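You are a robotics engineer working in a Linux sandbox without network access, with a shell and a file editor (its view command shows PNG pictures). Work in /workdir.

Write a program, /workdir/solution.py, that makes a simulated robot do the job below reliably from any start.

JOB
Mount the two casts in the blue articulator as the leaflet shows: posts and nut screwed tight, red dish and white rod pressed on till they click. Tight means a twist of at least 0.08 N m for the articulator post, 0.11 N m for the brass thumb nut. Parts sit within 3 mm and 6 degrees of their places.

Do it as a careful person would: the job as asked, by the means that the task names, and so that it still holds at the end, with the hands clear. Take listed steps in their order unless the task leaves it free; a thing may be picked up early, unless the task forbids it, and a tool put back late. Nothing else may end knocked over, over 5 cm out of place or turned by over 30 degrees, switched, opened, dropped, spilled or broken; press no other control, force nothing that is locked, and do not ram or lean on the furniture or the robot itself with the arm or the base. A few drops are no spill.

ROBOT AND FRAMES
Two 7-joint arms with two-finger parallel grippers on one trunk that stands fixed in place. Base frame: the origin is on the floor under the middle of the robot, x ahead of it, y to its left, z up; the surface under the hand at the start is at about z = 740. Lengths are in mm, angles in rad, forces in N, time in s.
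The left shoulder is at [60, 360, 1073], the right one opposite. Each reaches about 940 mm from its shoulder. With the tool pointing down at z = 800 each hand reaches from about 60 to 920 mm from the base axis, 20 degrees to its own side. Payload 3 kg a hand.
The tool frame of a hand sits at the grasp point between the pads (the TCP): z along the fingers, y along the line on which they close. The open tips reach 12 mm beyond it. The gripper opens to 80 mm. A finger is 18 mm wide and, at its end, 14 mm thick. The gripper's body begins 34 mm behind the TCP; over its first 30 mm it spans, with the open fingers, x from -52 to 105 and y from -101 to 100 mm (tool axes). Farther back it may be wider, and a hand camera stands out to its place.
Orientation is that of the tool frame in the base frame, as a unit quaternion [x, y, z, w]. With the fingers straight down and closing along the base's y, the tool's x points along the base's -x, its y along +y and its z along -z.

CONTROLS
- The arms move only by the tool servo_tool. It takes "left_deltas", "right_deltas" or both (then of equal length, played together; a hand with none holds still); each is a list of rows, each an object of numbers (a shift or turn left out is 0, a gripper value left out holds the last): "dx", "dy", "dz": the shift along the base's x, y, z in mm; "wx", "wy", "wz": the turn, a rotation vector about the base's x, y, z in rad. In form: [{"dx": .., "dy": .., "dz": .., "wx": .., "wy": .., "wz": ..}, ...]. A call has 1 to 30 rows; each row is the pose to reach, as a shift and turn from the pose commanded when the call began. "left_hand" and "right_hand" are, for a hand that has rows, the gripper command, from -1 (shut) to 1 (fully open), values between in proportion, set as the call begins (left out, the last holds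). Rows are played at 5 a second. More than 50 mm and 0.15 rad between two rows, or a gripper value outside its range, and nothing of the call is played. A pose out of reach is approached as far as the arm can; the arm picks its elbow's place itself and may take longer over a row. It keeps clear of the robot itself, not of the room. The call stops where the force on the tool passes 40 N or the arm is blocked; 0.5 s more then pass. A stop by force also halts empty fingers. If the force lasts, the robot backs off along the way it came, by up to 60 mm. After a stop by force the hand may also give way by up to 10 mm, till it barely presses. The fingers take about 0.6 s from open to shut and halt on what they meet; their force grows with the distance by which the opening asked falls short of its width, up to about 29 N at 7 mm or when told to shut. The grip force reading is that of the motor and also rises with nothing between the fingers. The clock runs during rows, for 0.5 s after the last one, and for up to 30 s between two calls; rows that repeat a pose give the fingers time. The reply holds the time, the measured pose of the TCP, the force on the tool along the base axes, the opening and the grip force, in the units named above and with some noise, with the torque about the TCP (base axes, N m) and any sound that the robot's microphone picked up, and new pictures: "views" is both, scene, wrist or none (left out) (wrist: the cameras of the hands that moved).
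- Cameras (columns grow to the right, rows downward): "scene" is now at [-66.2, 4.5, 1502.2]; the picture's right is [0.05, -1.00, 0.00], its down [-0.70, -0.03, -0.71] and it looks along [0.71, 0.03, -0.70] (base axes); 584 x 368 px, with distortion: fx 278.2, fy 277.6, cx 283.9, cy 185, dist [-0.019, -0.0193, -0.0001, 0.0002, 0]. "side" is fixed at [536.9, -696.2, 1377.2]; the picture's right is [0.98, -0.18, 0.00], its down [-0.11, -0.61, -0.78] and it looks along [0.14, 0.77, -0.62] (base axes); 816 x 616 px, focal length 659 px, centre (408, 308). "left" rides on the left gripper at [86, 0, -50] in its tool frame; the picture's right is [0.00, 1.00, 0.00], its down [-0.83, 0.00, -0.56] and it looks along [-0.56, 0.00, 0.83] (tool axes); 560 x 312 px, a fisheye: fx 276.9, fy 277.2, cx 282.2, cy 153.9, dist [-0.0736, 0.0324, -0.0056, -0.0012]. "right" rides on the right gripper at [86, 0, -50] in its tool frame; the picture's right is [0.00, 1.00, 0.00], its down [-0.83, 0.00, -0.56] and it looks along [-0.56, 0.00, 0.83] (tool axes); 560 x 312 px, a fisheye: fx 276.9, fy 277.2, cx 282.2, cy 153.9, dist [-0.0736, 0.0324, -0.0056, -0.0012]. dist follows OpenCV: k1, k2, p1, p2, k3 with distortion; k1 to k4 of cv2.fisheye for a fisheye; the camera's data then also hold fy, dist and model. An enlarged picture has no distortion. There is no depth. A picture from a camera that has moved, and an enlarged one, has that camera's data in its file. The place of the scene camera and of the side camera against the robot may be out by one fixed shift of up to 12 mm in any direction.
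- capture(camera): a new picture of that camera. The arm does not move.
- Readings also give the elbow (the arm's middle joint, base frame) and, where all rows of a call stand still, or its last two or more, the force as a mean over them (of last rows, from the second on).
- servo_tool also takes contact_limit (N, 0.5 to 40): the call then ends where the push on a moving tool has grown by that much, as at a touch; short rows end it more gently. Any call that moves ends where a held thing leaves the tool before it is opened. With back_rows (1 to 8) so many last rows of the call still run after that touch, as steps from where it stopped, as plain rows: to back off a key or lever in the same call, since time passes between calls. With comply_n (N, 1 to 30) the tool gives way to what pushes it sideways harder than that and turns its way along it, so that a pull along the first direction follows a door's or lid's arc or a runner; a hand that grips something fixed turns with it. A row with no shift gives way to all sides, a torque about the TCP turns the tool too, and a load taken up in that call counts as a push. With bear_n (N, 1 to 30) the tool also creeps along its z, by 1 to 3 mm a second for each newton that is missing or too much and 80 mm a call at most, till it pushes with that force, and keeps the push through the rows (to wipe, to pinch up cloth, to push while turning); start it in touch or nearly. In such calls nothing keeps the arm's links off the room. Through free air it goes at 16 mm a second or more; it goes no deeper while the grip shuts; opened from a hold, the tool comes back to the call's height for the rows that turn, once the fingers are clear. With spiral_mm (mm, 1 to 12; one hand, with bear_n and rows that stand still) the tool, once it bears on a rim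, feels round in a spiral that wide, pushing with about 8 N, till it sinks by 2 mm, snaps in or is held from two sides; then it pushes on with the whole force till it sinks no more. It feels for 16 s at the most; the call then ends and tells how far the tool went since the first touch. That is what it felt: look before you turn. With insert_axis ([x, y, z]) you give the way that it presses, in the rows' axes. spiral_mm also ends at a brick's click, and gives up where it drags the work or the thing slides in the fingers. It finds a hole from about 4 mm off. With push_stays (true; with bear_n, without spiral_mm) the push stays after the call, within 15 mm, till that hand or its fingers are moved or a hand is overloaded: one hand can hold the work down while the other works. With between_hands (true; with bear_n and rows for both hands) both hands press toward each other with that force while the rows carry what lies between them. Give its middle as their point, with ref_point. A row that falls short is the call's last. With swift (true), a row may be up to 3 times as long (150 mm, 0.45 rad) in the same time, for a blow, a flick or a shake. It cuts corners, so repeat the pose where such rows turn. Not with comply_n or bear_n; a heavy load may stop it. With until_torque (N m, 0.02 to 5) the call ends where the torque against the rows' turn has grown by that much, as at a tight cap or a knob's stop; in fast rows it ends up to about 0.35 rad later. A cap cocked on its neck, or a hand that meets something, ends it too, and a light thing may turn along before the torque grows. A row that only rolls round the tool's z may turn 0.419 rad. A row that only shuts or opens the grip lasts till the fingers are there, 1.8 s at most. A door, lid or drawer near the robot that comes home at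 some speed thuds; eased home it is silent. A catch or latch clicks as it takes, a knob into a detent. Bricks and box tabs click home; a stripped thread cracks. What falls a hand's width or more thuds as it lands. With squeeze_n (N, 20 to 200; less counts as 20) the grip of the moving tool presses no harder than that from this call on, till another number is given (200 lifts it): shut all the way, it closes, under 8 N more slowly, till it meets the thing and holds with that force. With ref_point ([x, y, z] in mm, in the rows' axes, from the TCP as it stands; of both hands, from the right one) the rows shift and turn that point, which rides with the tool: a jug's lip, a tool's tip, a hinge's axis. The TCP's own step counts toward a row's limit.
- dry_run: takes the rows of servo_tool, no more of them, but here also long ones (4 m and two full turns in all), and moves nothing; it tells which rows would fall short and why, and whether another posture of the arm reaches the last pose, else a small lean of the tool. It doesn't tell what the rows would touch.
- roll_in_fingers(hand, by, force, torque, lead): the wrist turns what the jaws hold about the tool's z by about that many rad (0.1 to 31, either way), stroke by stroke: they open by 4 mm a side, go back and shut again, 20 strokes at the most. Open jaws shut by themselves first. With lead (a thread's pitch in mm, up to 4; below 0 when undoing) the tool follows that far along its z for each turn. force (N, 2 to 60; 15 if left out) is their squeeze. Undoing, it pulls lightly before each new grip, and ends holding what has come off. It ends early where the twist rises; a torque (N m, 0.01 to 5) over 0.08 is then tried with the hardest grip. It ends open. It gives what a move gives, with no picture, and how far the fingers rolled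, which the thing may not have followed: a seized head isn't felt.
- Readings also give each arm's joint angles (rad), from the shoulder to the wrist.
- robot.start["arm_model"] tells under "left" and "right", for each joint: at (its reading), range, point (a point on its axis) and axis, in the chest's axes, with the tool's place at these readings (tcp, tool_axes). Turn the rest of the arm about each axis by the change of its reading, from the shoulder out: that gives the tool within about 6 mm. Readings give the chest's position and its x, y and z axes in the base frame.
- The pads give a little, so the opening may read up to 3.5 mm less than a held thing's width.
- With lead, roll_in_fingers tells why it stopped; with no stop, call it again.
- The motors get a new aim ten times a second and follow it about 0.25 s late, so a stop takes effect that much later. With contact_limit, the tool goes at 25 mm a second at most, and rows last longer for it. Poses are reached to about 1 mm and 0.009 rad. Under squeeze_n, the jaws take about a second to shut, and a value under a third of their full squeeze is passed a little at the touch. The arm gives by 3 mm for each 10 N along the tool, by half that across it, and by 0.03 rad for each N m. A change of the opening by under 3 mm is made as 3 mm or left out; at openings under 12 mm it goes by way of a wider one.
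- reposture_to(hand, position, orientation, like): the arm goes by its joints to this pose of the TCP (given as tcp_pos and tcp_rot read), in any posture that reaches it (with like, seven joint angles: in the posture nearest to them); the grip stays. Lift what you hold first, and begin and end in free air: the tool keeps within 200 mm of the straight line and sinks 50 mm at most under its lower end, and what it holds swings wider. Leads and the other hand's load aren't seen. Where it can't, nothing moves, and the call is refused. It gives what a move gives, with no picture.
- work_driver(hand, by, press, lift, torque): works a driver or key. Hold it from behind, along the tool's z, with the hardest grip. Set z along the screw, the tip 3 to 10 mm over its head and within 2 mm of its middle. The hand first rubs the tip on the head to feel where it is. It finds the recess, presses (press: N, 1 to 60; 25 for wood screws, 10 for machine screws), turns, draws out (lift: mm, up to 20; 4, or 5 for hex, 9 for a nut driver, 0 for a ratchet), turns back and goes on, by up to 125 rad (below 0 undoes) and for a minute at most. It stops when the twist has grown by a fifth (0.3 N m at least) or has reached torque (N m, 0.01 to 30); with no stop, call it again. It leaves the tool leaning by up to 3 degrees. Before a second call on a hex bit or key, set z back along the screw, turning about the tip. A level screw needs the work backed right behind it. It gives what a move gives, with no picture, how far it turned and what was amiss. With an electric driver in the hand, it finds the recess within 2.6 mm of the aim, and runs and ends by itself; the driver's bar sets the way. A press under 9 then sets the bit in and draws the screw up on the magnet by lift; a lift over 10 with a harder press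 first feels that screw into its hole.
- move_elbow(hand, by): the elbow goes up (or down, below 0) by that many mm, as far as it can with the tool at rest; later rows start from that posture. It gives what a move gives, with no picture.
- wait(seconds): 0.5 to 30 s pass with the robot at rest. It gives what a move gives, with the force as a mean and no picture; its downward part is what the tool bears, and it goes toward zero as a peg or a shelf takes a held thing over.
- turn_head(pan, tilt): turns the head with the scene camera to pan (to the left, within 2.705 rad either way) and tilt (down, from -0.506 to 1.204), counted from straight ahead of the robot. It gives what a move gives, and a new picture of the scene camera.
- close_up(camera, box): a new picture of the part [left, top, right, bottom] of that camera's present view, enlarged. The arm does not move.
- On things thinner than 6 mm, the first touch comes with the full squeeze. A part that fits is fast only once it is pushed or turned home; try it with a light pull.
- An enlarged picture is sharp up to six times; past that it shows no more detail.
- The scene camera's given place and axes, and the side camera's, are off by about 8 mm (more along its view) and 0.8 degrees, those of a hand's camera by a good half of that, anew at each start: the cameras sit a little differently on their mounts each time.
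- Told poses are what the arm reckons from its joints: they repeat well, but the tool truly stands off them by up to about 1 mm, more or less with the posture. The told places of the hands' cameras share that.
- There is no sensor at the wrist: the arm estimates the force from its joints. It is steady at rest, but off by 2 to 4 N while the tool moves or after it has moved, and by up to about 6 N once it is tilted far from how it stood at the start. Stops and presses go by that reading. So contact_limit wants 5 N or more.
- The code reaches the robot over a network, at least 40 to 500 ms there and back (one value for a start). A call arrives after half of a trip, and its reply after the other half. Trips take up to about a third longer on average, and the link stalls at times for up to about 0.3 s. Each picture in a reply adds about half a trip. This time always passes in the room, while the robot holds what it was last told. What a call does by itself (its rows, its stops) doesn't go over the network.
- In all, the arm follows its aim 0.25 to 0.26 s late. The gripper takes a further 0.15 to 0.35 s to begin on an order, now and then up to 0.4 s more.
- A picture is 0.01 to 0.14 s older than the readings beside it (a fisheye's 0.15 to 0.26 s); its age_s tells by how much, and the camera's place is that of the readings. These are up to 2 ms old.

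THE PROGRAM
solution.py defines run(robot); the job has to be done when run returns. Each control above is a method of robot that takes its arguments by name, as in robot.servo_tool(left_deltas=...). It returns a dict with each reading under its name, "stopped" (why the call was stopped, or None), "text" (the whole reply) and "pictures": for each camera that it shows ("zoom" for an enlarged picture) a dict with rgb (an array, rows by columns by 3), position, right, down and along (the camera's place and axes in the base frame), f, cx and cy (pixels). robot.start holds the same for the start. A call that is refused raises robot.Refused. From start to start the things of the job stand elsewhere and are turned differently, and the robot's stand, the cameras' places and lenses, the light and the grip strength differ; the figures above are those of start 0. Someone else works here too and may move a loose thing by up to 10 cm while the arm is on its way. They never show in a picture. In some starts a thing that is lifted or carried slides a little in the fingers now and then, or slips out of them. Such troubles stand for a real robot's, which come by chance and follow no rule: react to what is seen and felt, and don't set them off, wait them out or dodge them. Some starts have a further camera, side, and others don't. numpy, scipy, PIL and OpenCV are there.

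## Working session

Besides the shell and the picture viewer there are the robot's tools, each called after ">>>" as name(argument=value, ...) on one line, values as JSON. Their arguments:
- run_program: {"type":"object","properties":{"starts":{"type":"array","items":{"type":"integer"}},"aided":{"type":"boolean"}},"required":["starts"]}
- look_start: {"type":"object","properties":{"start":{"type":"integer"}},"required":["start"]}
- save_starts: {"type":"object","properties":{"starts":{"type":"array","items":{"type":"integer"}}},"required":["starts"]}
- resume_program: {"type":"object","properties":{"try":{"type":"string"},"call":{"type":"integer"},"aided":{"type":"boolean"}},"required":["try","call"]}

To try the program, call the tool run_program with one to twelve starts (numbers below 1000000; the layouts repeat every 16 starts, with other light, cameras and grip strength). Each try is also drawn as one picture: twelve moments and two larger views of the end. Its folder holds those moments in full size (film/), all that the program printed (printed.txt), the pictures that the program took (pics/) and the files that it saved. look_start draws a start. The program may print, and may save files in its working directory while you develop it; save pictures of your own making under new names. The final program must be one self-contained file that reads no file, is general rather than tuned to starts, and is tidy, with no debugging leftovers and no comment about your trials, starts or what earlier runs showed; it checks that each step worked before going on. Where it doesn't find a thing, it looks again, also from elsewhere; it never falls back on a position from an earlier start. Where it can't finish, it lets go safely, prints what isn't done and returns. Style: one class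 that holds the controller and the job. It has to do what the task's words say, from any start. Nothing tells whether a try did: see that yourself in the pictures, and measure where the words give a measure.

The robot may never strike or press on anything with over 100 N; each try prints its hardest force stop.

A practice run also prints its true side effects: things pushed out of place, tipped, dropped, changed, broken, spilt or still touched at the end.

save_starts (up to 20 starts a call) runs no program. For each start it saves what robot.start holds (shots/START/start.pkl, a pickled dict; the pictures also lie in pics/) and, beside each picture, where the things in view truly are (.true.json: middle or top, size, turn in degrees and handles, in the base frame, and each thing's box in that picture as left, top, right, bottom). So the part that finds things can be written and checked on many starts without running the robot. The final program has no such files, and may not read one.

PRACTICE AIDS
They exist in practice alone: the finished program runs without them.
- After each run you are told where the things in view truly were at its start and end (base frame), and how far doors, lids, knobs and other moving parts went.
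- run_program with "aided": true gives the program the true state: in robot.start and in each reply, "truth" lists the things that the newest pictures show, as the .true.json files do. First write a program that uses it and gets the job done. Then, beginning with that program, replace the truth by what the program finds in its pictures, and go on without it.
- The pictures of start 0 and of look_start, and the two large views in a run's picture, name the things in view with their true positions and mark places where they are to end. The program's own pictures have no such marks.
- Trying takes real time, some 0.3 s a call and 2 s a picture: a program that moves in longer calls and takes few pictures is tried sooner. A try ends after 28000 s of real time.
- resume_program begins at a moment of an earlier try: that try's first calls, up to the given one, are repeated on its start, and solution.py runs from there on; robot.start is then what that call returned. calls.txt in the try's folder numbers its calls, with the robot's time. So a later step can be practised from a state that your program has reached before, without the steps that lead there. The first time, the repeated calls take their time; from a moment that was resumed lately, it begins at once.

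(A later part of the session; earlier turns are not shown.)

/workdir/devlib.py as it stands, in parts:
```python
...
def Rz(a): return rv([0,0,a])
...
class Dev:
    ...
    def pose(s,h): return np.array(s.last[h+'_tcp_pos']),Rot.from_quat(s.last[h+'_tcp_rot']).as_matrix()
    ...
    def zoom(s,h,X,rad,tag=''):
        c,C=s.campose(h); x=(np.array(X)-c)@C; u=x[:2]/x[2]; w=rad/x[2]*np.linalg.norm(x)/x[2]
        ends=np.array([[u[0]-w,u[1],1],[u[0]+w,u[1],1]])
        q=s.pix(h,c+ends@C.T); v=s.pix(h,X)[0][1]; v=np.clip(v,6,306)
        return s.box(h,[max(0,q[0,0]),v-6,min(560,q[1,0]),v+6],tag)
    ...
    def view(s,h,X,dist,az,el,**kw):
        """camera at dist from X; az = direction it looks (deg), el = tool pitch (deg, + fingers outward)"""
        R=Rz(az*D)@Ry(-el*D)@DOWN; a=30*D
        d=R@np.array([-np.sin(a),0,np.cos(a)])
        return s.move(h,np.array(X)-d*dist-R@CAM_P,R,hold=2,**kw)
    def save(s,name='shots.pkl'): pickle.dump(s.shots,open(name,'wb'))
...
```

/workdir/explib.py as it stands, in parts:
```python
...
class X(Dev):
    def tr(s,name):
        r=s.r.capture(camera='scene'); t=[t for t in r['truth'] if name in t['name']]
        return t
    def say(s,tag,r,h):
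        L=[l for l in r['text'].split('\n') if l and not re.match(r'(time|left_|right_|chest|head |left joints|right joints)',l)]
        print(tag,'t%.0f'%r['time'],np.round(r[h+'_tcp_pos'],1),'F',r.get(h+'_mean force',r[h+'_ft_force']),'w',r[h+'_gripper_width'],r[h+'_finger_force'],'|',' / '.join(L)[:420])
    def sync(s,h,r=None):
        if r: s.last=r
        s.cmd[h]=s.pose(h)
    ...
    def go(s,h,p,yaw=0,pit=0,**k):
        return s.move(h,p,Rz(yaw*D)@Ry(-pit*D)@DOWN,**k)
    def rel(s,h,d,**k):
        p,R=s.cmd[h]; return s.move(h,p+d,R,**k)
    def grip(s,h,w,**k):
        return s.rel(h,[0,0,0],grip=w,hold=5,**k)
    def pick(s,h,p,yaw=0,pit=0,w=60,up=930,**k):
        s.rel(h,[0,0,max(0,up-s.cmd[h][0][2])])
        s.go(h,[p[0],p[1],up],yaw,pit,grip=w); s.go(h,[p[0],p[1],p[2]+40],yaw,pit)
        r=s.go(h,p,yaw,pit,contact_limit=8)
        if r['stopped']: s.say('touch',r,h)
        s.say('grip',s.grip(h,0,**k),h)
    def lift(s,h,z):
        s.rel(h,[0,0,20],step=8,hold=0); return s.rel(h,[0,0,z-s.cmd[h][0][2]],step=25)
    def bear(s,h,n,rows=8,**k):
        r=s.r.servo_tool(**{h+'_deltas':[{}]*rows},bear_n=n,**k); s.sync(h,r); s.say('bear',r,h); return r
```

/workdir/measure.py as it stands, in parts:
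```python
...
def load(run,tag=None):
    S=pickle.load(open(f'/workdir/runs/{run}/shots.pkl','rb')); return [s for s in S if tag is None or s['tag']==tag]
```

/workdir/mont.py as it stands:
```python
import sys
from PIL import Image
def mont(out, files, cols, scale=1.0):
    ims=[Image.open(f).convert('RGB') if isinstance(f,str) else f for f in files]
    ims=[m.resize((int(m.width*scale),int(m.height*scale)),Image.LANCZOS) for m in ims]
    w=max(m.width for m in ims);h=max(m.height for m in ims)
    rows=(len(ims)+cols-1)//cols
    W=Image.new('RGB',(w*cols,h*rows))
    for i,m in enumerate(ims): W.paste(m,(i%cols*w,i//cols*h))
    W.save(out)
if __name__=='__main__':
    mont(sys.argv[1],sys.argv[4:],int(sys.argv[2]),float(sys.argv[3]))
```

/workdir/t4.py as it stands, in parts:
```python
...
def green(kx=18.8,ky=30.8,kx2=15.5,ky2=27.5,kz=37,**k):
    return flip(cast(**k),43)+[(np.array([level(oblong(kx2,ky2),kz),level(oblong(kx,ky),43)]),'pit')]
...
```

>>> run_program(starts=[11], aided=true)

```text
start 11: the program ran to its end; ended at 129 s after 30 calls; force stops 1, the hardest at 40 N; side effects: none; picture: runs/007_start11/film.png
truly, at the start (base frame, mm): blue articulator frame middle [750.0, 130.0, 755.0], turned -90.0 degrees; black mounting plate middle [675.0, 270.0, 754.0], turned -92.0 degrees; yellow lower cast middle [678.0, 357.0, 769.0], turned -92.0 degrees; purple bite record middle [663.0, 453.0, 753.0], turned 99.0 degrees; green upper cast middle [782.0, 446.0, 769.0], turned -92.0 degrees; orange mounting plate middle [776.0, 350.0, 765.0], turned -92.0 degrees; blue articulator bow middle [700.0, -160.0, 765.0], turned -90.0 degrees; guide pin middle [728.0, -53.0, 819.0], turned -90.0 degrees; articulator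 post middle [700.0, -5.0, 800.0], turned -90.0 degrees; articulator post middle [762.0, -5.0, 800.0], turned -90.0 degrees; red guide dish middle [773.0, 266.0, 754.0], turned -92.0 degrees; brass thumb nut middle [650.0, 4.0, 755.0], turned 103.0 degrees; white rest rod middle [645.0, -70.0, 770.0], turned -90.0 degrees; address label middle [659.0, -330.0, 815.0], turned -90.0 degrees; wooden parts board middle [700.0, -105.0, 765.0], turned -90.0 degrees; label feeder middle [691.0, -330.0, 777.0], turned -90.0 degrees
truly, at the end (base frame, mm): blue articulator frame middle [669.0, 130.0, 755.0], turned -91.0 degrees; black mounting plate middle [675.0, 270.0, 754.0], turned -92.0 degrees; yellow lower cast middle [678.0, 357.0, 769.0], turned -92.0 degrees; purple bite record middle [663.0, 453.0, 753.0], turned 99.0 degrees; green upper cast middle [782.0, 446.0, 769.0], turned -92.0 degrees; orange mounting plate middle [776.0, 350.0, 765.0], turned -92.0 degrees; blue articulator bow middle [701.0, -160.0, 765.0], turned -90.0 degrees; guide pin middle [728.0, -53.0, 819.0], turned -90.0 degrees; articulator post middle [739.0, 74.0, 811.0], turned -79.0 degrees; articulator post middle [762.0, -5.0, 800.0], turned -90.0 degrees; red guide dish middle [773.0, 266.0, 754.0], turned -92.0 degrees; brass thumb nut middle [650.0, 4.0, 755.0], turned 103.0 degrees; white rest rod middle [645.0, -70.0, 770.0], turned -90.0 degrees; address label middle [659.0, -330.0, 815.0], turned -90.0 degrees; label feeder middle [691.0, -330.0, 777.0], turned -90.0 degrees; wooden parts board middle [700.0, -105.0, 765.0], turned -90.0 degrees
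st rod', 'centre': [645.0, -70.0, 770.0], 'size': [14.0, 14.0, 44.0], 'yaw': -90.0, 'tilt': 0, 'foot_top_z': [748.0, 792.0]}, {'name': 'address label', 'centre': [659.0, -330.0, 815.0], 'size': [66.0, 102.0, 0.0], 'yaw': -90.0, 'tilt': 0, 'foot_top_z': [814.0, 816.0]}, {'name': 'label feeder', 'centre': [691.0, -330.0, 777.0], 'size': [120.0, 118.0, 75.0], 'yaw': -90.0, 'tilt': 0, 'foot_top_z': [740.0, 815.0]}, {'name': 'grey cast board', 'centre': [726.0, 360.0, 744.0], 'size': [270.0, 190.0, 8.0], 'yaw': -92.0, 'tilt': 0, 'foot_top_z': [740.0, 748.0]}], 'pictures': {}}
grip t15 [681.6 129.5 770.4] F [0.06, 0.82, 1.97] w 7.6 25.5 | 
pull t17 [633.9 130.1 770.1] F [7.1, 2.3, 2.2] w 7.6 25.2 | 
  stop/short left stopped in row 8 (left hand): the force on the tool passed its limit at 40 N (the readings are from after the stop); the commanded pose is now the measured one [9.2 0.4 1. ]
pull t19 [601.2 130.4 770.5] F [-1.9, 0.5, 1.3] w 7.6 25.5 | stops so far: 1, the hardest at 40 N / stopped in row 8 (left hand): the force on the tool passed its limit at 40 N (the readings are from after the stop); the commanded pose is now the measured one
{'name': 'blue articulator frame', 'centre': [669.0, 131.0, 755.0], 'size': [144.0, 180.0, 30.0], 'yaw': -90.0, 'tilt': 0, 'foot_top_z': [740.0, 770.0]}
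grip t38 [700.9  -5.6 822.6] F [-0.24, 0.72, 0.44] w 19.3 25.4 | stops so far: 1, the hardest at 40 N
  stop/short left stopped in row 1 (left hand): the force on the tool changed by as much as was asked; the commanded pose now lies on the row's line, as far along as the tool got [ 1.1 -0.5 22.3]
down t45 [740.1  75.5 844.3] F [-0.1, 1.2, 1.4] w 19.3 25.0 | stops so far: 1, the hardest at 40 N / stopped in row 1 (left hand): the force on the tool changed by as much as was asked; the commanded pose now lies on the row's line, as far along as the tool got
bear t51 [739.6  74.6 835.1] F [-0.4, 2.42, 7.52] w 19.3 25.2 | the left tool went since the first touch: [-1.2, -0.8, -9.1] / stops so far: 1, the hardest at 40 N / stopped in row 8 (left hand): it sank and bears again, or is held from two sides; the commanded pose is now the measured one
roll t92 [738.9  74.9 832.6] F [-0.82, 1.02, 0.02] w 31.5 0.0 | stops so far: 1, the hardest at 40 N / fingers rolled: 12.601 / strokes: 5
roll t126 [738.3  74.4 831.6] F [0.16, 1.76, -0.09] w 31.3 0.2 | stops so far: 1, the hardest at 40 N / fingers rolled: 5.969 / strokes: 4 / stopped: the twist at the wrist rose to the torque asked for
```

```bash
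cd /workdir; head -c 1800 runs/007_start11/printed.txt; echo; cat runs/007_start11/calls.txt | tr '\n' ';'; ls runs/007_start11/film runs/007_start11/pics
```

```text
left [-0.003, 0.171, 0.002, 2.039, 0.0, 0.932, -0.003]
right [0.024, 0.169, -0.024, 2.042, 0.005, 0.93, -0.003]
{'stopped': None, 'text': 'left hand would fall short: row 2, 3, 4 (row 2: the arm is stretched; short by 85.0 mm and 0.0 rad; no clear posture reaches the last pose from here; it does with the tool turned by [0.0, -0.524, 0.0] rad about the base axes)', 'left hand would fall short': 'row 2, 3, 4 (row 2: the arm is stretched; short by 85.0 mm and 0.0 rad; no clear posture reaches the last pose from here; it does with the tool turned by [0.0, -0.524, 0.0] rad about the base axes)', 'truth': [{'name': 'blue articulator frame', 'centre': [750.0, 130.0, 755.0], 'size': [144.0, 180.0, 30.0], 'yaw': -90.0, 'tilt': 0, 'foot_top_z': [740.0, 770.0]}, {'name': 'black mounting plate', 'centre': [675.0, 270.0, 754.0], 'size': [52.0, 52.0, 13.0], 'yaw': -92.0, 'tilt': 0, 'foot_top_z': [748.0, 761.0]}, {'name': 'yellow lower cast', 'centre': [678.0, 357.0, 769.0], 'size': [67.0, 57.0, 43.0], 'yaw': -92.0, 'tilt': 0, 'foot_top_z': [748.0, 791.0]}, {'name': 'purple bite record', 'centre': [663.0, 453.0, 753.0], 'size': [71.0, 45.0, 10.0], 'yaw': 99.0, 'tilt': 0, 'foot_top_z': [748.0, 758.0]}, {'name': 'green upper cast', 'centre': [782.0, 446.0, 769.0], 'size': [67.0, 57.0, 43.0], 'yaw': -92.0, 'tilt': 0, 'foot_top_z': [748.0, 791.0]}, {'name': 'orange mounting plate', 'centre': [776.0, 350.0, 765.0], 'size': [52.0, 52.0, 34.0], 'yaw': -92.0, 'tilt': 0, 'foot_top_z': [748.0, 782.0]}, {'name': 'blue articulator bow', 'centre': [700.0, -160.0, 765.0], 'size': [140.0, 169.0, 34.0], 'yaw': -90.0, 'tilt': 0, 'foot_top_z':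 [748.0, 782.0]}, {'name': 'guide pin', 'centre': [728.0, -53.0, 819.0], 'size': [16.0, 16.0, 141.0], 'yaw': -90.0, 'tilt': 0, 'foot_top_z': [748.0, 889.0]}, {'na
1 1.4 s reposture_to;2 3.6 s reposture_to;3 3.7 s dry_run;4 4.8 s servo_tool;5 8.2 s servo_tool;6 9.9 s servo_tool;7 12.3 s servo_tool;8 14.6 s servo_tool;9 17.2 s servo_tool;10 19.3 s servo_tool;11 21.5 s servo_tool;12 22.8 s servo_tool;13 24.8 s servo_tool;14 28.3 s servo_tool;15 28.4 s capture;16 29.5 s servo_tool;17 32.6 s servo_tool;18 33.8 s servo_tool;19 36.2 s servo_tool;20 38.3 s servo_tool;21 39.5 s servo_tool;22 41.2 s servo_tool;23 42.6 s servo_tool;24 43.9 s servo_tool;25 45.3 s servo_tool;26 50.8 s servo_tool;27 91.5 s roll_in_fingers;28 125.9 s roll_in_fingers;29 127.1 s servo_tool;30 128.8 s servo_tool;runs/007_start11/film:
00_0s.png
01_8s.png
02_15s.png
03_22s.png
04_28s.png
05_28s.png
06_40s.png
07_45s.png
08_51s.png
09_92s.png
10_126s.png
11_129s.png

runs/007_start11/pics:
000_left.json
000_left.png
000_right.json
000_right.png
000_scene.json
000_scene.png
000_side.json
000_side.png
019_scene.json
019_scene.png
030_left.json
030_left.png
```

View /workdir/runs/007_start11/film.png

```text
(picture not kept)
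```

```bash
cd /workdir; cat > exp.py <<'E'
def run(robot):
    d=X(robot)
    h='left'
    d.lens={k:{a:b for a,b in robot.capture(camera=k)['pictures'][k].items() if a!='rgb'} for k in('left','right')}
    def look(tag):
        d.go(h,[700,200,960],0,0,grip=80)
        d.view(h,[739,75,765],200,-50,35); d.zoom(h,[739,75,765],35,tag)
        print([ (t['centre'],t['yaw'],t['foot_top_z']) for t in d.last['truth'] if 'post' in t['name'] or 'frame' in t['name']])
        d.go(h,[700,200,960],0,0)
    look('a')
    for tq in(.12,.16):
        d.pick(h,[738.8,74.5,831],-20,w=34)
        r=robot.roll_in_fingers(hand=h,by=6.3,force=20,torque=tq,lead=1.0); d.sync(h,r); d.say('roll',r,h)
        d.lift(h,930)
        print([ (t['centre'],t['yaw'],t['foot_top_z']) for t in d.tr('articulator post')])
    look('b')
    d.pick(h,[601,130.5,769.5],-90,w=30)
    for i in range(4): d.say('pull',d.rel(h,[-5,0,0],step=2,hold=3),h)
    for i in range(4): d.say('push',d.rel(h,[10,0,0],step=4,hold=3),h)
    d.grip(h,30); d.lift(h,930)
    d.save()
E
cat devlib.py explib.py exp.py > solution.py
```

```text
(no output)
```

>>> resume_program(try="runs/007_start11", call=30, aided=true)

```text
start 11: the program ran to its end; ended at 224 s after 44 calls; force stops 2, the hardest at 40 N; side effects: none; picture: runs/008_start11/film.png
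truly, at the start (base frame, mm): blue articulator frame middle [750.0, 130.0, 755.0], turned -90.0 degrees; black mounting plate middle [675.0, 270.0, 754.0], turned -92.0 degrees; yellow lower cast middle [678.0, 357.0, 769.0], turned -92.0 degrees; purple bite record middle [663.0, 453.0, 753.0], turned 99.0 degrees; green upper cast middle [782.0, 446.0, 769.0], turned -92.0 degrees; orange mounting plate middle [776.0, 350.0, 765.0], turned -92.0 degrees; blue articulator bow middle [700.0, -160.0, 765.0], turned -90.0 degrees; guide pin middle [728.0, -53.0, 819.0], turned -90.0 degrees; articulator post middle [700.0, -5.0, 800.0], turned -90.0 degrees; articulator post middle [762.0, -5.0, 800.0], turned -90.0 degrees; red guide dish middle [773.0, 266.0, 754.0], turned -92.0 degrees; brass thumb nut middle [650.0, 4.0, 755.0], turned 103.0 degrees; white rest rod middle [645.0, -70.0, 770.0], turned -90.0 degrees; address label middle [659.0, -330.0, 815.0], turned -90.0 degrees; wooden parts board middle [700.0, -105.0, 765.0], turned -90.0 degrees; label feeder middle [691.0, -330.0, 777.0], turned -90.0 degrees
truly, at the end (base frame, mm): blue articulator frame middle [685.0, 129.0, 755.0], turned -91.0 degrees; black mounting plate middle [675.0, 270.0, 754.0], turned -92.0 degrees; yellow lower cast middle [678.0, 357.0, 769.0], turned -92.0 degrees; purple bite record middle [663.0, 453.0, 753.0], turned 99.0 degrees; green upper cast middle [782.0, 446.0, 769.0], turned -92.0 degrees; orange mounting plate middle [776.0, 350.0, 765.0], turned -92.0 degrees; blue articulator bow middle [701.0, -160.0, 765.0], turned -90.0 degrees; guide pin middle [728.0, -53.0, 819.0], turned -90.0 degrees; articulator post middle [754.0, 73.0, 810.0], turned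 -88.0 degrees; articulator post middle [762.0, -5.0, 800.0], turned -90.0 degrees; red guide dish middle [773.0, 266.0, 754.0], turned -92.0 degrees; brass thumb nut middle [650.0, 4.0, 755.0], turned 103.0 degrees; white rest rod middle [645.0, -70.0, 770.0], turned -90.0 degrees; address label middle [659.0, -330.0, 815.0], turned -90.0 degrees; label feeder middle [691.0, -330.0, 777.0], turned -90.0 degrees; wooden parts board middle [700.0, -105.0, 765.0], turned -90.0 degrees
91.0, [740.0, 770.0]), ([739.0, 74.0, 811.0], -79.0, [758.0, 863.0]), ([762.0, -5.0, 800.0], -90.0, [748.0, 853.0])]
grip t148 [738.9  74.6 831.3] F [0.3, 3.16, 0.4] w 19.3 25.0 | stops so far: 1, the hardest at 40 N
roll t160 [738.9  74.6 831.3] F [0.74, 0.73, 1.21] w 31.5 0.0 | stops so far: 1, the hardest at 40 N / fingers rolled: 0.035 / strokes: 2 / stopped: the twist at the wrist rose to the torque asked for
[([739.0, 74.0, 810.0], -88.0, [758.0, 863.0]), ([762.0, -5.0, 800.0], -90.0, [748.0, 853.0])]
grip t171 [739.   74.4 830.8] F [0.24, 0.85, -0.26] w 19.3 25.5 | stops so far: 1, the hardest at 40 N
roll t182 [739.2  74.4 830.8] F [-0.08, 1.13, 0.2] w 31.5 0.1 | stops so far: 1, the hardest at 40 N / fingers rolled: 0.035 / strokes: 2 / stopped: the twist at the wrist rose to the torque asked for
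[([739.0, 74.0, 810.0], -87.0, [758.0, 863.0]), ([762.0, -5.0, 800.0], -90.0, [748.0, 853.0])]
[([669.0, 130.0, 755.0], -91.0, [740.0, 770.0]), ([739.0, 74.0, 810.0], -87.0, [758.0, 863.0]), ([762.0, -5.0, 800.0], -90.0, [748.0, 853.0])]
  stop/short left stopped in row 2 (left hand): the force on the tool passed its limit at 40 N (the readings are from after the stop); the commanded pose is now the measured one [-0.5 -0.2  0.8]
touch t201 [600.5 130.3 770.3] F [0.2, 0.9, 1.1] w 30.4 0.1 | stops so far: 2, the hardest at 40 N / stopped in row 2 (left hand): the force on the tool passed its limit at 40 N (the readings are from after the stop); the commanded pose is now the measured one
grip t204 [600.7 130.4 770.4] F [1.37, 0.81, 0.79] w 7.6 25.5 | stops so far: 2, the hardest at 40 N
pull t206 [597.5 130.9 770.4] F [5.74, 1.16, 0.67] w 7.6 25.2 | stops so far: 2, the hardest at 40 N
pull t207 [592.4 131.3 770.7] F [6.45, 1.3, 0.84] w 7.6 24.9 | stops so far: 2, the hardest at 40 N
pull t209 [587.6 131.3 770.5] F [7.23, 0.6, 0.5] w 7.6 24.6 | stops so far: 2, the hardest at 40 N
pull t211 [583.2 131.  770.6] F [6.92, 1.82, 0.28] w 7.6 24.6 | stops so far: 2, the hardest at 40 N
  stop/short left None [-3.1  0.   0.2]
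push t213 [587.4 130.3 770.5] F [-8.29, 1.25, 3.33] w 7.6 24.8 | stops so far: 2, the hardest at 40 N
push t215 [597.9 129.8 770.3] F [-7.9, 1.69, 3.95] w 7.6 25.2 | stops so far: 2, the hardest at 40 N
push t217 [607.8 129.2 770.4] F [-7.26, 1.75, 2.87] w 7.6 24.9 | stops so far: 2, the hardest at 40 N
push t218 [617.1 129.5 770.3] F [-8.48, 1.05, 2.81] w 7.6 24.7 | stops so far: 2, the hardest at 40 N
  stop/short left None [ 3.7  0.1 -0.1]
```

```bash
cd /workdir
cat runs/008_start11/calls.txt | tail -3
cat > exp.py <<'E'
def run(robot):
    d=X(robot)
    F=np.array([685.3,129.3,740]); fy=-1.0
    def at(x,y,z): return F+Rz(fy*D)@[x,y,z]
    def show(n):
        print('   =>',[(t['centre'],t['yaw'],t['tilt'],t['foot_top_z']) for t in d.tr(n)])
    def put(h,p,yaw,pit=0,pre=12,n=6,spiral=3,up=960,**k):
        d.lift(h,up); d.go(h,[p[0],p[1],up],yaw,pit); d.go(h,p+[0,0,pre+3],yaw,pit,step=25)
        r=d.go(h,p-[0,0,2],yaw,pit,step=1.2,contact_limit=6); d.say('down',r,h); print('   off',np.round(d.pose(h)[0]-p,1))
        if d.pose(h)[0][2]-p[2]>1.5 and spiral: d.bear(h,n,spiral_mm=spiral,insert_axis=[0,0,-1]); print('   off',np.round(d.pose(h)[0]-p,1))
    def leave(h,w,up=960):
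        d.grip(h,w); d.lift(h,up)
    h='left'
    d.pick(h,[761,-4.5,822],-110,w=34,up=960)
    put(h,at(70,55,18+74),-20,pre=13,n=10,spiral=4)
    r=robot.roll_in_fingers(hand=h,by=25,force=20,torque=.13,lead=1.0); d.sync(h,r); d.say('roll',r,h)
    r=robot.roll_in_fingers(hand=h,by=3,force=20,torque=.13,lead=1.0); d.sync(h,r); d.say('roll',r,h)
    d.lift(h,960); show('post')
    d.pick(h,[675,270,748+13.5],-2,w=66); put(h,at(6,0,18+13.5),fy,pre=8); leave(h,62); show('black')
    d.pick(h,[773,266,748+14],0,w=46); put(h,at(-68,0,18+14),0,pre=8,n=10); d.bear(h,25); leave(h,44); show('dish')
    d.pick(h,[678+2.5,357,748+24],-92,w=74); put(h,at(6-2.5,0,26+24)+[2.5,0,0],fy-90,pre=6); leave(h,68); show('yellow')
    c=np.array([663,453,748+13.5])+Rz(189*D)@[-13.6,0,0]
    d.pick(h,c,99,w=28); put(h,at(6-25.1,0,65.5+13.5),fy-90,pre=6,spiral=0); leave(h,26); show('purple')
    d.pick(h,[782+2.5,446,748+42],-2,w=66); put(h,at(6,0,72+42),fy,pre=6,spiral=0); leave(h,62); show('green')
    d.pick(h,[776,350,748+18.5],-2,w=66); put(h,at(6,0,110+18.5),fy,pre=6,spiral=0); leave(h,62); show('orange')
    d.go(h,[640,420,1000]); show('')
E
cat devlib.py explib.py exp.py > solution.py
```

```text
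72 221.1 s servo_tool
73 222.3 s servo_tool
74 224.4 s servo_tool
```

```bash
cd /workdir; python3 - <<'E'
s=open('exp.py').read()
s=s.replace("[678+2.5,357,748+24]","[678,357,748+24]").replace("at(6-2.5,0,26+24)+[2.5,0,0]","at(6-2.5,0,26+24)")
s=s.replace("d.pick(h,c,99,w=28); put(h,at(6-25.1,0,65.5+13.5),fy-90","d.pick(h,c,-81,w=28); put(h,at(6-25.1,0,65.5+13.5),fy+90")
open('exp.py','w').write(s)
E
cat devlib.py explib.py exp.py > solution.py
```

```text
(no output)
```

>>> resume_program(try="runs/008_start11", call=74, aided=true)

```text
start 11: the program ran to its end; ended at 472 s after 104 calls; force stops 1, the hardest at 40 N; side effects: none; picture: runs/009_start11/film.png
truly, at the start (base frame, mm): blue articulator frame middle [750.0, 130.0, 755.0], turned -90.0 degrees; black mounting plate middle [675.0, 270.0, 754.0], turned -92.0 degrees; yellow lower cast middle [678.0, 357.0, 769.0], turned -92.0 degrees; purple bite record middle [663.0, 453.0, 753.0], turned 99.0 degrees; green upper cast middle [782.0, 446.0, 769.0], turned -92.0 degrees; orange mounting plate middle [776.0, 350.0, 765.0], turned -92.0 degrees; blue articulator bow middle [700.0, -160.0, 765.0], turned -90.0 degrees; guide pin middle [728.0, -53.0, 819.0], turned -90.0 degrees; articulator post middle [700.0, -5.0, 800.0], turned -90.0 degrees; articulator post middle [762.0, -5.0, 800.0], turned -90.0 degrees; red guide dish middle [773.0, 266.0, 754.0], turned -92.0 degrees; brass thumb nut middle [650.0, 4.0, 755.0], turned 103.0 degrees; white rest rod middle [645.0, -70.0, 770.0], turned -90.0 degrees; address label middle [659.0, -330.0, 815.0], turned -90.0 degrees; wooden parts board middle [700.0, -105.0, 765.0], turned -90.0 degrees; label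 feeder middle [691.0, -330.0, 777.0], turned -90.0 degrees
truly, at the end (base frame, mm): blue articulator frame middle [685.0, 129.0, 755.0], turned -91.0 degrees; black mounting plate middle [691.0, 130.0, 764.0], turned -91.0 degrees; yellow lower cast middle [689.0, 130.0, 787.0], turned -90.0 degrees; purple bite record middle [680.0, 129.0, 810.0], turned -90.0 degrees; green upper cast middle [688.0, 129.0, 833.0], turned -92.0 degrees; orange mounting plate middle [691.0, 129.0, 866.0], turned -91.0 degrees; blue articulator bow middle [701.0, -160.0, 765.0], turned -90.0 degrees; guide pin middle [727.0, -54.0, 819.0], turned -90.0 degrees; articulator post middle [754.0, 73.0, 810.0], turned -88.0 degrees; articulator post middle [747.0, 246.0, 761.0], turned -165.0 degrees; red guide dish middle [617.0, 131.0, 765.0], turned -92.0 degrees; brass thumb nut middle [650.0, 4.0, 755.0], turned 103.0 degrees; white rest rod middle [645.0, -70.0, 770.0], turned -90.0 degrees; address label middle [659.0, -330.0, 815.0], turned -90.0 degrees; label feeder middle [691.0, -330.0, 777.0], turned -90.0 degrees; grey cast board middle [726.0, 360.0, 744.0], turned -92.0 degrees
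 the hardest at 40 N
   off [ 0.1 -0.9 -0.1]
   => [([689.0, 130.0, 787.0], -90.0, 0, [766.0, 809.0])]
grip t399 [676.2 455.1 761.3] F [0.33, 0.52, 0.03] w 21.6 25.4 | stops so far: 2, the hardest at 40 N
  stop/short left stopped in row 9 (left hand): the force on the tool changed by as much as was asked; the commanded pose now lies on the row's line, as far along as the tool got [ 0.5 -0.7  5.3]
down t413 [666.7 128.9 822.3] F [0.2, 0.6, 0.3] w 21.6 25.4 | stops so far: 2, the hardest at 40 N / stopped in row 9 (left hand): the force on the tool changed by as much as was asked; the commanded pose now lies on the row's line, as far along as the tool got
   off [ 0.5 -0.7  3.3]
   => [([677.0, 128.0, 814.0], -91.0, 0, [809.0, 819.0])]
grip t429 [784.1 446.9 790.3] F [-0.8, -0.48, 0.11] w 51.6 24.6 | stops so far: 2, the hardest at 40 N
  stop/short left stopped in row 6 (left hand): the force on the tool changed by as much as was asked; the commanded pose now lies on the row's line, as far along as the tool got [-0.3  0.5  9.2]
down t439 [691.  129.7 861.2] F [0.4, 1.3, -0.6] w 51.6 25.1 | stops so far: 2, the hardest at 40 N / stopped in row 6 (left hand): the force on the tool changed by as much as was asked; the commanded pose now lies on the row's line, as far along as the tool got
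   off [-0.3  0.5  7.2]
   => [([688.0, 130.0, 833.0], -91.0, 0, [811.0, 854.0])]
grip t454 [776.1 350.1 766.3] F [-0.55, 0.43, -0.33] w 51.3 24.9 | stops so far: 2, the hardest at 40 N
down t464 [690.7 129.2 868.2] F [-0.2, 1.6, 2.5] w 51.3 24.7 | stops so far: 2, the hardest at 40 N
   off [-0.6  0.  -0.3]
   => [([691.0, 129.0, 866.0], -91.0, 0, [849.0, 884.0])]
   => [([685.0, 129.0, 755.0], -91.0, 0, [740.0, 770.0]), ([691.0, 130.0, 764.0], -91.0, 0, [758.0, 771.0]), ([689.0, 130.0, 787.0], -90.0, 0, [766.0, 809.0]), ([680.0, 129.0, 810.0], -90.0, 0, [805.0, 815.0]), ([688.0, 129.0, 833.0], -92.0, 0, [811.0, 855.0]), ([691.0, 129.0, 866.0], -91.0, 0, [849.0, 884.0]), ([701.0, -160.0, 765.0], -90.0, 0, [748.0, 782.0]), ([727.0, -54.0, 819.0], -90.0, 1, [748.0, 889.0]), ([754.0, 73.0, 810.0], -88.0, 0, [758.0, 863.0]), ([747.0, 246.0, 761.0], -165.0, 97, [742.0, 781.0]), ([617.0, 131.0, 765.0], -92.0, 0, [758.0, 771.0]), ([650.0, 4.0, 755.0], 103.0, 0, [748.0, 762.0]), ([645.0, -70.0, 770.0], -90.0, 0, [748.0, 792.0]), ([659.0, -330.0, 815.0], -90.0, 0, [814.0, 816.0]), ([691.0, -330.0, 777.0], -90.0, 0, [740.0, 815.0]), ([726.0, 360.0, 744.0], -92.0, 0, [740.0, 748.0])]
```

```bash
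cd /workdir; sed 's/stops so far: [0-9]*, the hardest at [0-9]* N//; s/; the commanded pose now lies.*got//' runs/009_start11/printed.txt | grep -v 'stop/short' | head -32 | cut -c1-330; cat runs/009_start11/calls.txt | tr '\n' ';' | sed 's/servo_tool/s/g' | cut -c 900-
```

```text
touch t231 [760.9  -4.9 844. ] F [-0.4, 0.8, 0.8] w 33.8 0.0 |  / stopped in row 1 (left hand): the force on the tool changed by as much as was asked
grip t233 [760.9  -4.7 844. ] F [-0.67, 0.55, 0.09] w 13.5 25.2 | 
down t243 [760.6 182.7 863.3] F [0.5, 2.1, 1.3] w 14.5 25.4 |  / stopped in row 4 (left hand): the force on the tool changed by as much as was asked
   off [ 4.4 -0.4 31.3]
bear t260 [761.9 182.3 864.2] F [0.37, 2.08, 6.91] w 13.8 24.7 | the left tool went since the first touch: [1.0, -0.4, 0.9] / 
   off [ 5.7 -0.8 32.2]
roll t281 [758.3 182.8 861.3] F [-0.52, 1.39, 1.21] w 0.0 19.6 |  / fingers rolled: 3.665 / strokes: 2 / stopped: the grip shut on nothing
roll t283 [758.3 182.8 861.3] F [-0.52, 1.38, 1.2] w 0.0 19.8 |  / fingers rolled: 0.0 / strokes: 0 / stopped: the jaws are shut, and hold nothing
   => [([754.0, 73.0, 810.0], -88.0, 0, [758.0, 863.0]), ([747.0, 246.0, 761.0], -165.0, 97, [742.0, 781.0])]
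touch t294 [676.  269.9 767.5] F [0.3, 1.9, -0.7] w 66.0 0.0 |  / stopped in row 2 (left hand): the force on the tool changed by as much as was asked
grip t296 [675.8 270.2 769.3] F [-0.35, 1.45, 0.55] w 28.1 24.8 | 
down t305 [691.5 129.3 783.5] F [-0.5, 0.7, 1.9] w 0.0 19.7 |  / stopped in row 4 (left hand): the force on the tool changed by as much as was asked
   off [ 0.2  0.1 12. ]
bear t322 [688.6 132.8 783.3] F [-0.58, 0.77, 5.95] w 0.0 19.8 | the left tool went since the first touch: [-3.2, 3.7, 0.0] / 
   off [-2.7  3.6 11.8]
   => [([691.0, 130.0, 765.0], -91.0, 0, [758.0, 771.0])]
grip t338 [772.9 265.9 761.8] F [-0.06, 0.53, 1.67] w 31.3 25.1 | 
down t349 [617.7 130.6 772.9] F [-1.6, 2.2, 0.8] w 31.3 24.9 |  / stopped in row 11 (left hand): the force on the tool changed by as much as was asked
   off [0.4 0.1 0.9]
bear t351 [617.6 130.9 771.2] F [-9.04, 5.95, 21.78] w 31.3 25.4 | heard: snap / 
   => [([617.0, 131.0, 765.0], -92.0, 0, [758.0, 771.0])]
grip t369 [677.7 356.2 771.7] F [-0.96, 0.95, -0.16] w 56.9 25.4 | 
down t379 [688.9 128.3 789.9] F [-0.9, -2.4, 0.7] w 56.9 24.8 | 
   off [ 0.1 -0.9 -0.1]
   => [([689.0, 130.0, 787.0], -90.0, 0, [766.0, 809.0])]
grip t399 [676.2 455.1 761.3] F [0.33, 0.52, 0.03] w 21.6 25.4 | 
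down t413 [666.7 128.9 822.3] F [0.2, 0.6, 0.3] w 21.6 25.4 |  / stopped in row 9 (left hand): the force on the tool changed by as much as was asked
   off [ 0.5 -0.7  3.3]
   => [([677.0, 128.0, 814.0], -91.0, 0, [809.0, 819.0])]
grip t429 [784.1 446.9 790.3] F [-0.8, -0.48, 0.11] w 51.6 24.6 | 
down t439 [691.  129.7 861.2] F [0.4, 1.3, -0.6] w 51.6 25.1 |  / stopped in row 6 (left hand): the force on the tool changed by as much as was asked
   off [-0.3  0.5  7.2]
6 s s;64 205.5 s s;65 207.3 s s;66 209.2 s s;67 211.0 s s;68 212.9 s s;69 214.7 s s;70 216.6 s s;71 218.4 s s;72 221.1 s s;73 222.3 s s;74 224.4 s s;75 225.4 s s;76 227.4 s s;77 228.9 s s;78 230.8 s s;79 233.3 s s;80 234.5 s s;81 236.2 s s;82 239.6 s s;83 241.5 s s;84 243.0 s s;85 260.2 s s;86 281.1 s roll_in_fingers;87 283.3 s roll_in_fingers;88 284.5 s s;89 286.2 s s;90 286.3 s capture;91 287.5 s s;92 289.7 s s;93 291.4 s s;94 293.8 s s;95 296.1 s s;96 297.3 s s;97 299.6 s s;98 301.2 s s;99 303.6 s s;100 305.1 s s;101 322.1 s s;102 325.0 s s;103 326.3 s s;104 328.5 s s;105 328.6 s capture;106 329.8 s s;107 331.4 s s;108 333.1 s s;109 335.5 s s;110 338.0 s s;111 339.2 s s;112 341.7 s s;113 343.7 s s;114 346.2 s s;115 349.0 s s;116 351.2 s s;117 354.1 s s;118 355.3 s s;119 357.8 s s;120 357.9 s capture;121 359.1 s s;122 362.5 s s;123 363.9 s s;124 366.4 s s;125 368.6 s s;126 369.9 s s;127 372.1 s s;128 374.2 s s;129 376.4 s s;130 379.3 s s;131 381.3 s s;132 382.6 s s;133 384.8 s s;134 384.9 s capture;135 386.1 s s;136 388.7 s s;137 390.4 s s;138 392.8 s s;139 399.4 s s;140 400.7 s s;141 403.1 s s;142 408.6 s s;143 410.6 s s;144 413.1 s s;145 415.4 s s;146 416.6 s s;147 418.5 s s;148 418.6 s capture;149 419.7 s s;150 423.2 s s;151 424.6 s s;152 427.1 s s;153 429.3 s s;154 430.6 s s;155 432.6 s s;156 435.4 s s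;157 437.1 s s;158 438.9 s s;159 441.1 s s;160 442.4 s s;161 444.0 s s;162 444.1 s capture;163 445.3 s s;164 447.4 s s;165 449.1 s s;166 451.6 s s;167 453.8 s s;168 455.1 s s;169 457.3 s s;170 459.5 s s;171 461.2 s s;172 464.0 s s;173 466.3 s s;174 467.5 s s;175 469.0 s s;176 469.1 s capture;177 471.8 s s;178 471.9 s capture;
```

View /workdir/runs/009_start11/film.png

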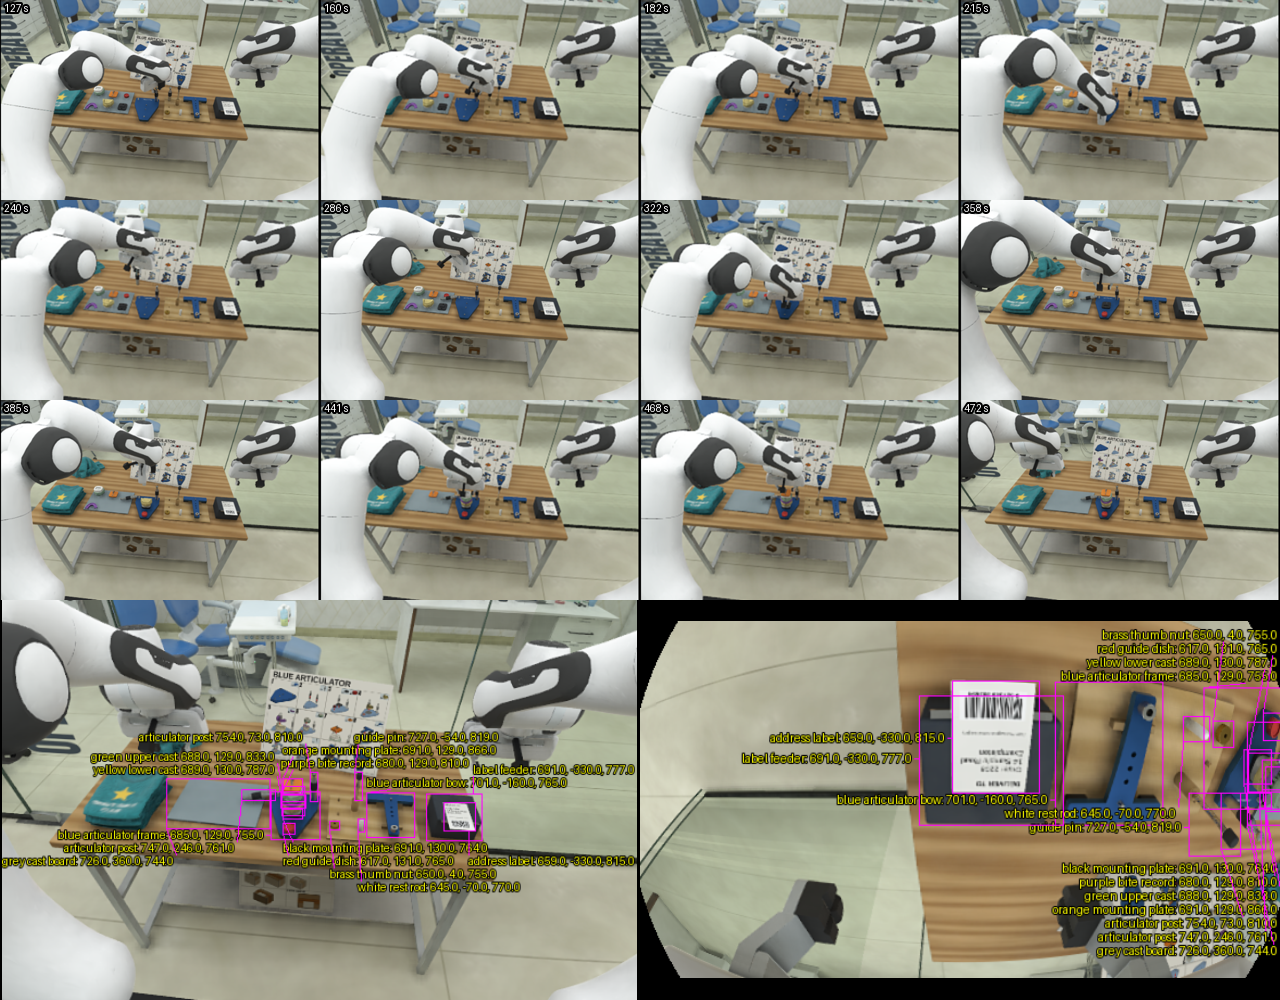

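```bash
cd /workdir
python3 - <<'E'
from measure import *
S=load('008_start11')
mont('pics/m.png',[Image.fromarray(s['rgb']) for s in S],2,1)
E
```

```text
(no output)
```

View /workdir/pics/m.png

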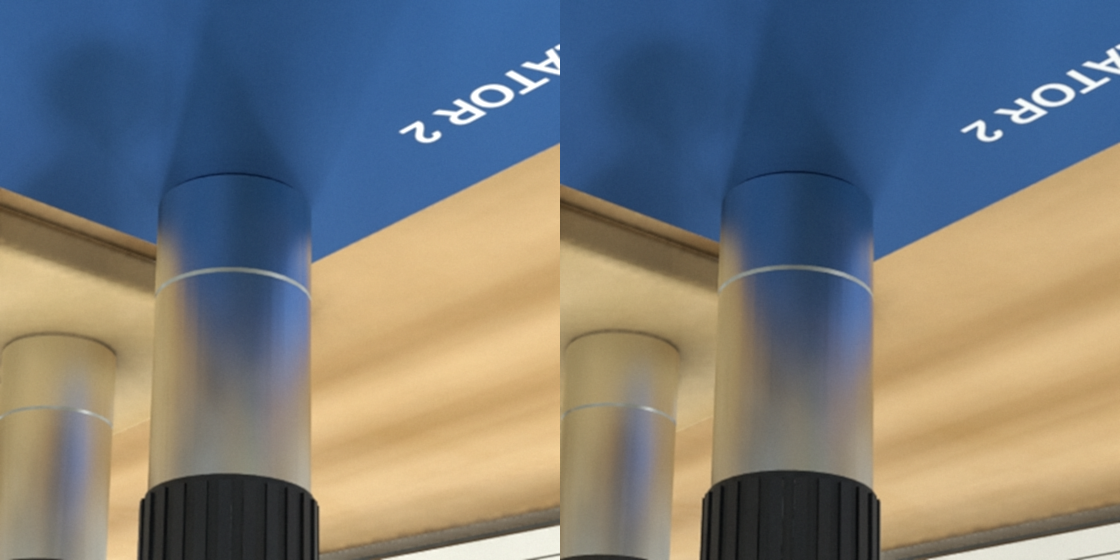

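```bash
cd /workdir; python3 - <<'E'
import pickle,numpy as np
for s in range(16):
    p=pickle.load(open(f'shots/{s}/start.pkl','rb'))
    if s==0:
        print([k for k in p])
        for h in('left','right'):
            a=p['arm_model'][h]; print(h,{k:v for k,v in a.items() if k!='joints'})
            for j in a['joints']: print('  ',j)
        for c,v in p['pictures'].items(): print(c,{k:x for k,x in v.items() if k!='rgb'})
    print(s,p['chest position'],p['chest axes'][0],p['left_joint angles'],p['right_joint angles'])
E
```

```text
['stopped', 'text', 'time', 'left_tcp_pos', 'left_tcp_rot', 'left_ft_force', 'left_ft_torque', 'left_gripper_width', 'left_finger_force', 'left_joint angles', 'left_elbow', 'right_tcp_pos', 'right_tcp_rot', 'right_ft_force', 'right_ft_torque', 'right_gripper_width', 'right_finger_force', 'right_joint angles', 'right_elbow', 'chest position', 'chest axes', 'head pan, tilt', 'pictures', 'arm_model']
left {'at': [0.11641, -0.23876, 0.1398, 2.38604, 0.03944, 0.99239, 0.23073], 'range': [[-2.86234, 2.86234], [-1.72788, 1.72788], [-2.86234, 2.86234], [0.10472, 3.03687], [-2.86234, 2.86234], [-0.57596, 3.12414], [-3.64774, 2.07694]], 'point': [[60.0, 360.0, 0.0], [60.0, 360.0, 0.0], [-14.2, 368.7, 307.0], [63.3, 348.0, 326.4], [419.4, 261.0, 185.4], [419.4, 261.0, 185.4], [505.1, 240.9, 78.4]], 'axis': [[0.0, 0.0, -1.0], [0.1162, 0.9932, 0.0], [0.2349, -0.0275, -0.9716], [0.2496, 0.9678, 0.033], [-0.8151, 0.1916, 0.5467], [0.2288, 0.9735, 0.0], [0.0, 0.0, 1.0]], 'slides': [False, False, False, False, False, False, False], 'tcp': [505.1, 240.9, -21.6], 'tool_axes': [[-1.0, 0.0002, 0.0], [0.0002, 1.0, 0.0], [0.0, 0.0, -1.0]]}Traceback (most recent call last):
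  File "<stdin>", line 8, in <module>
KeyError: 'joints'
```

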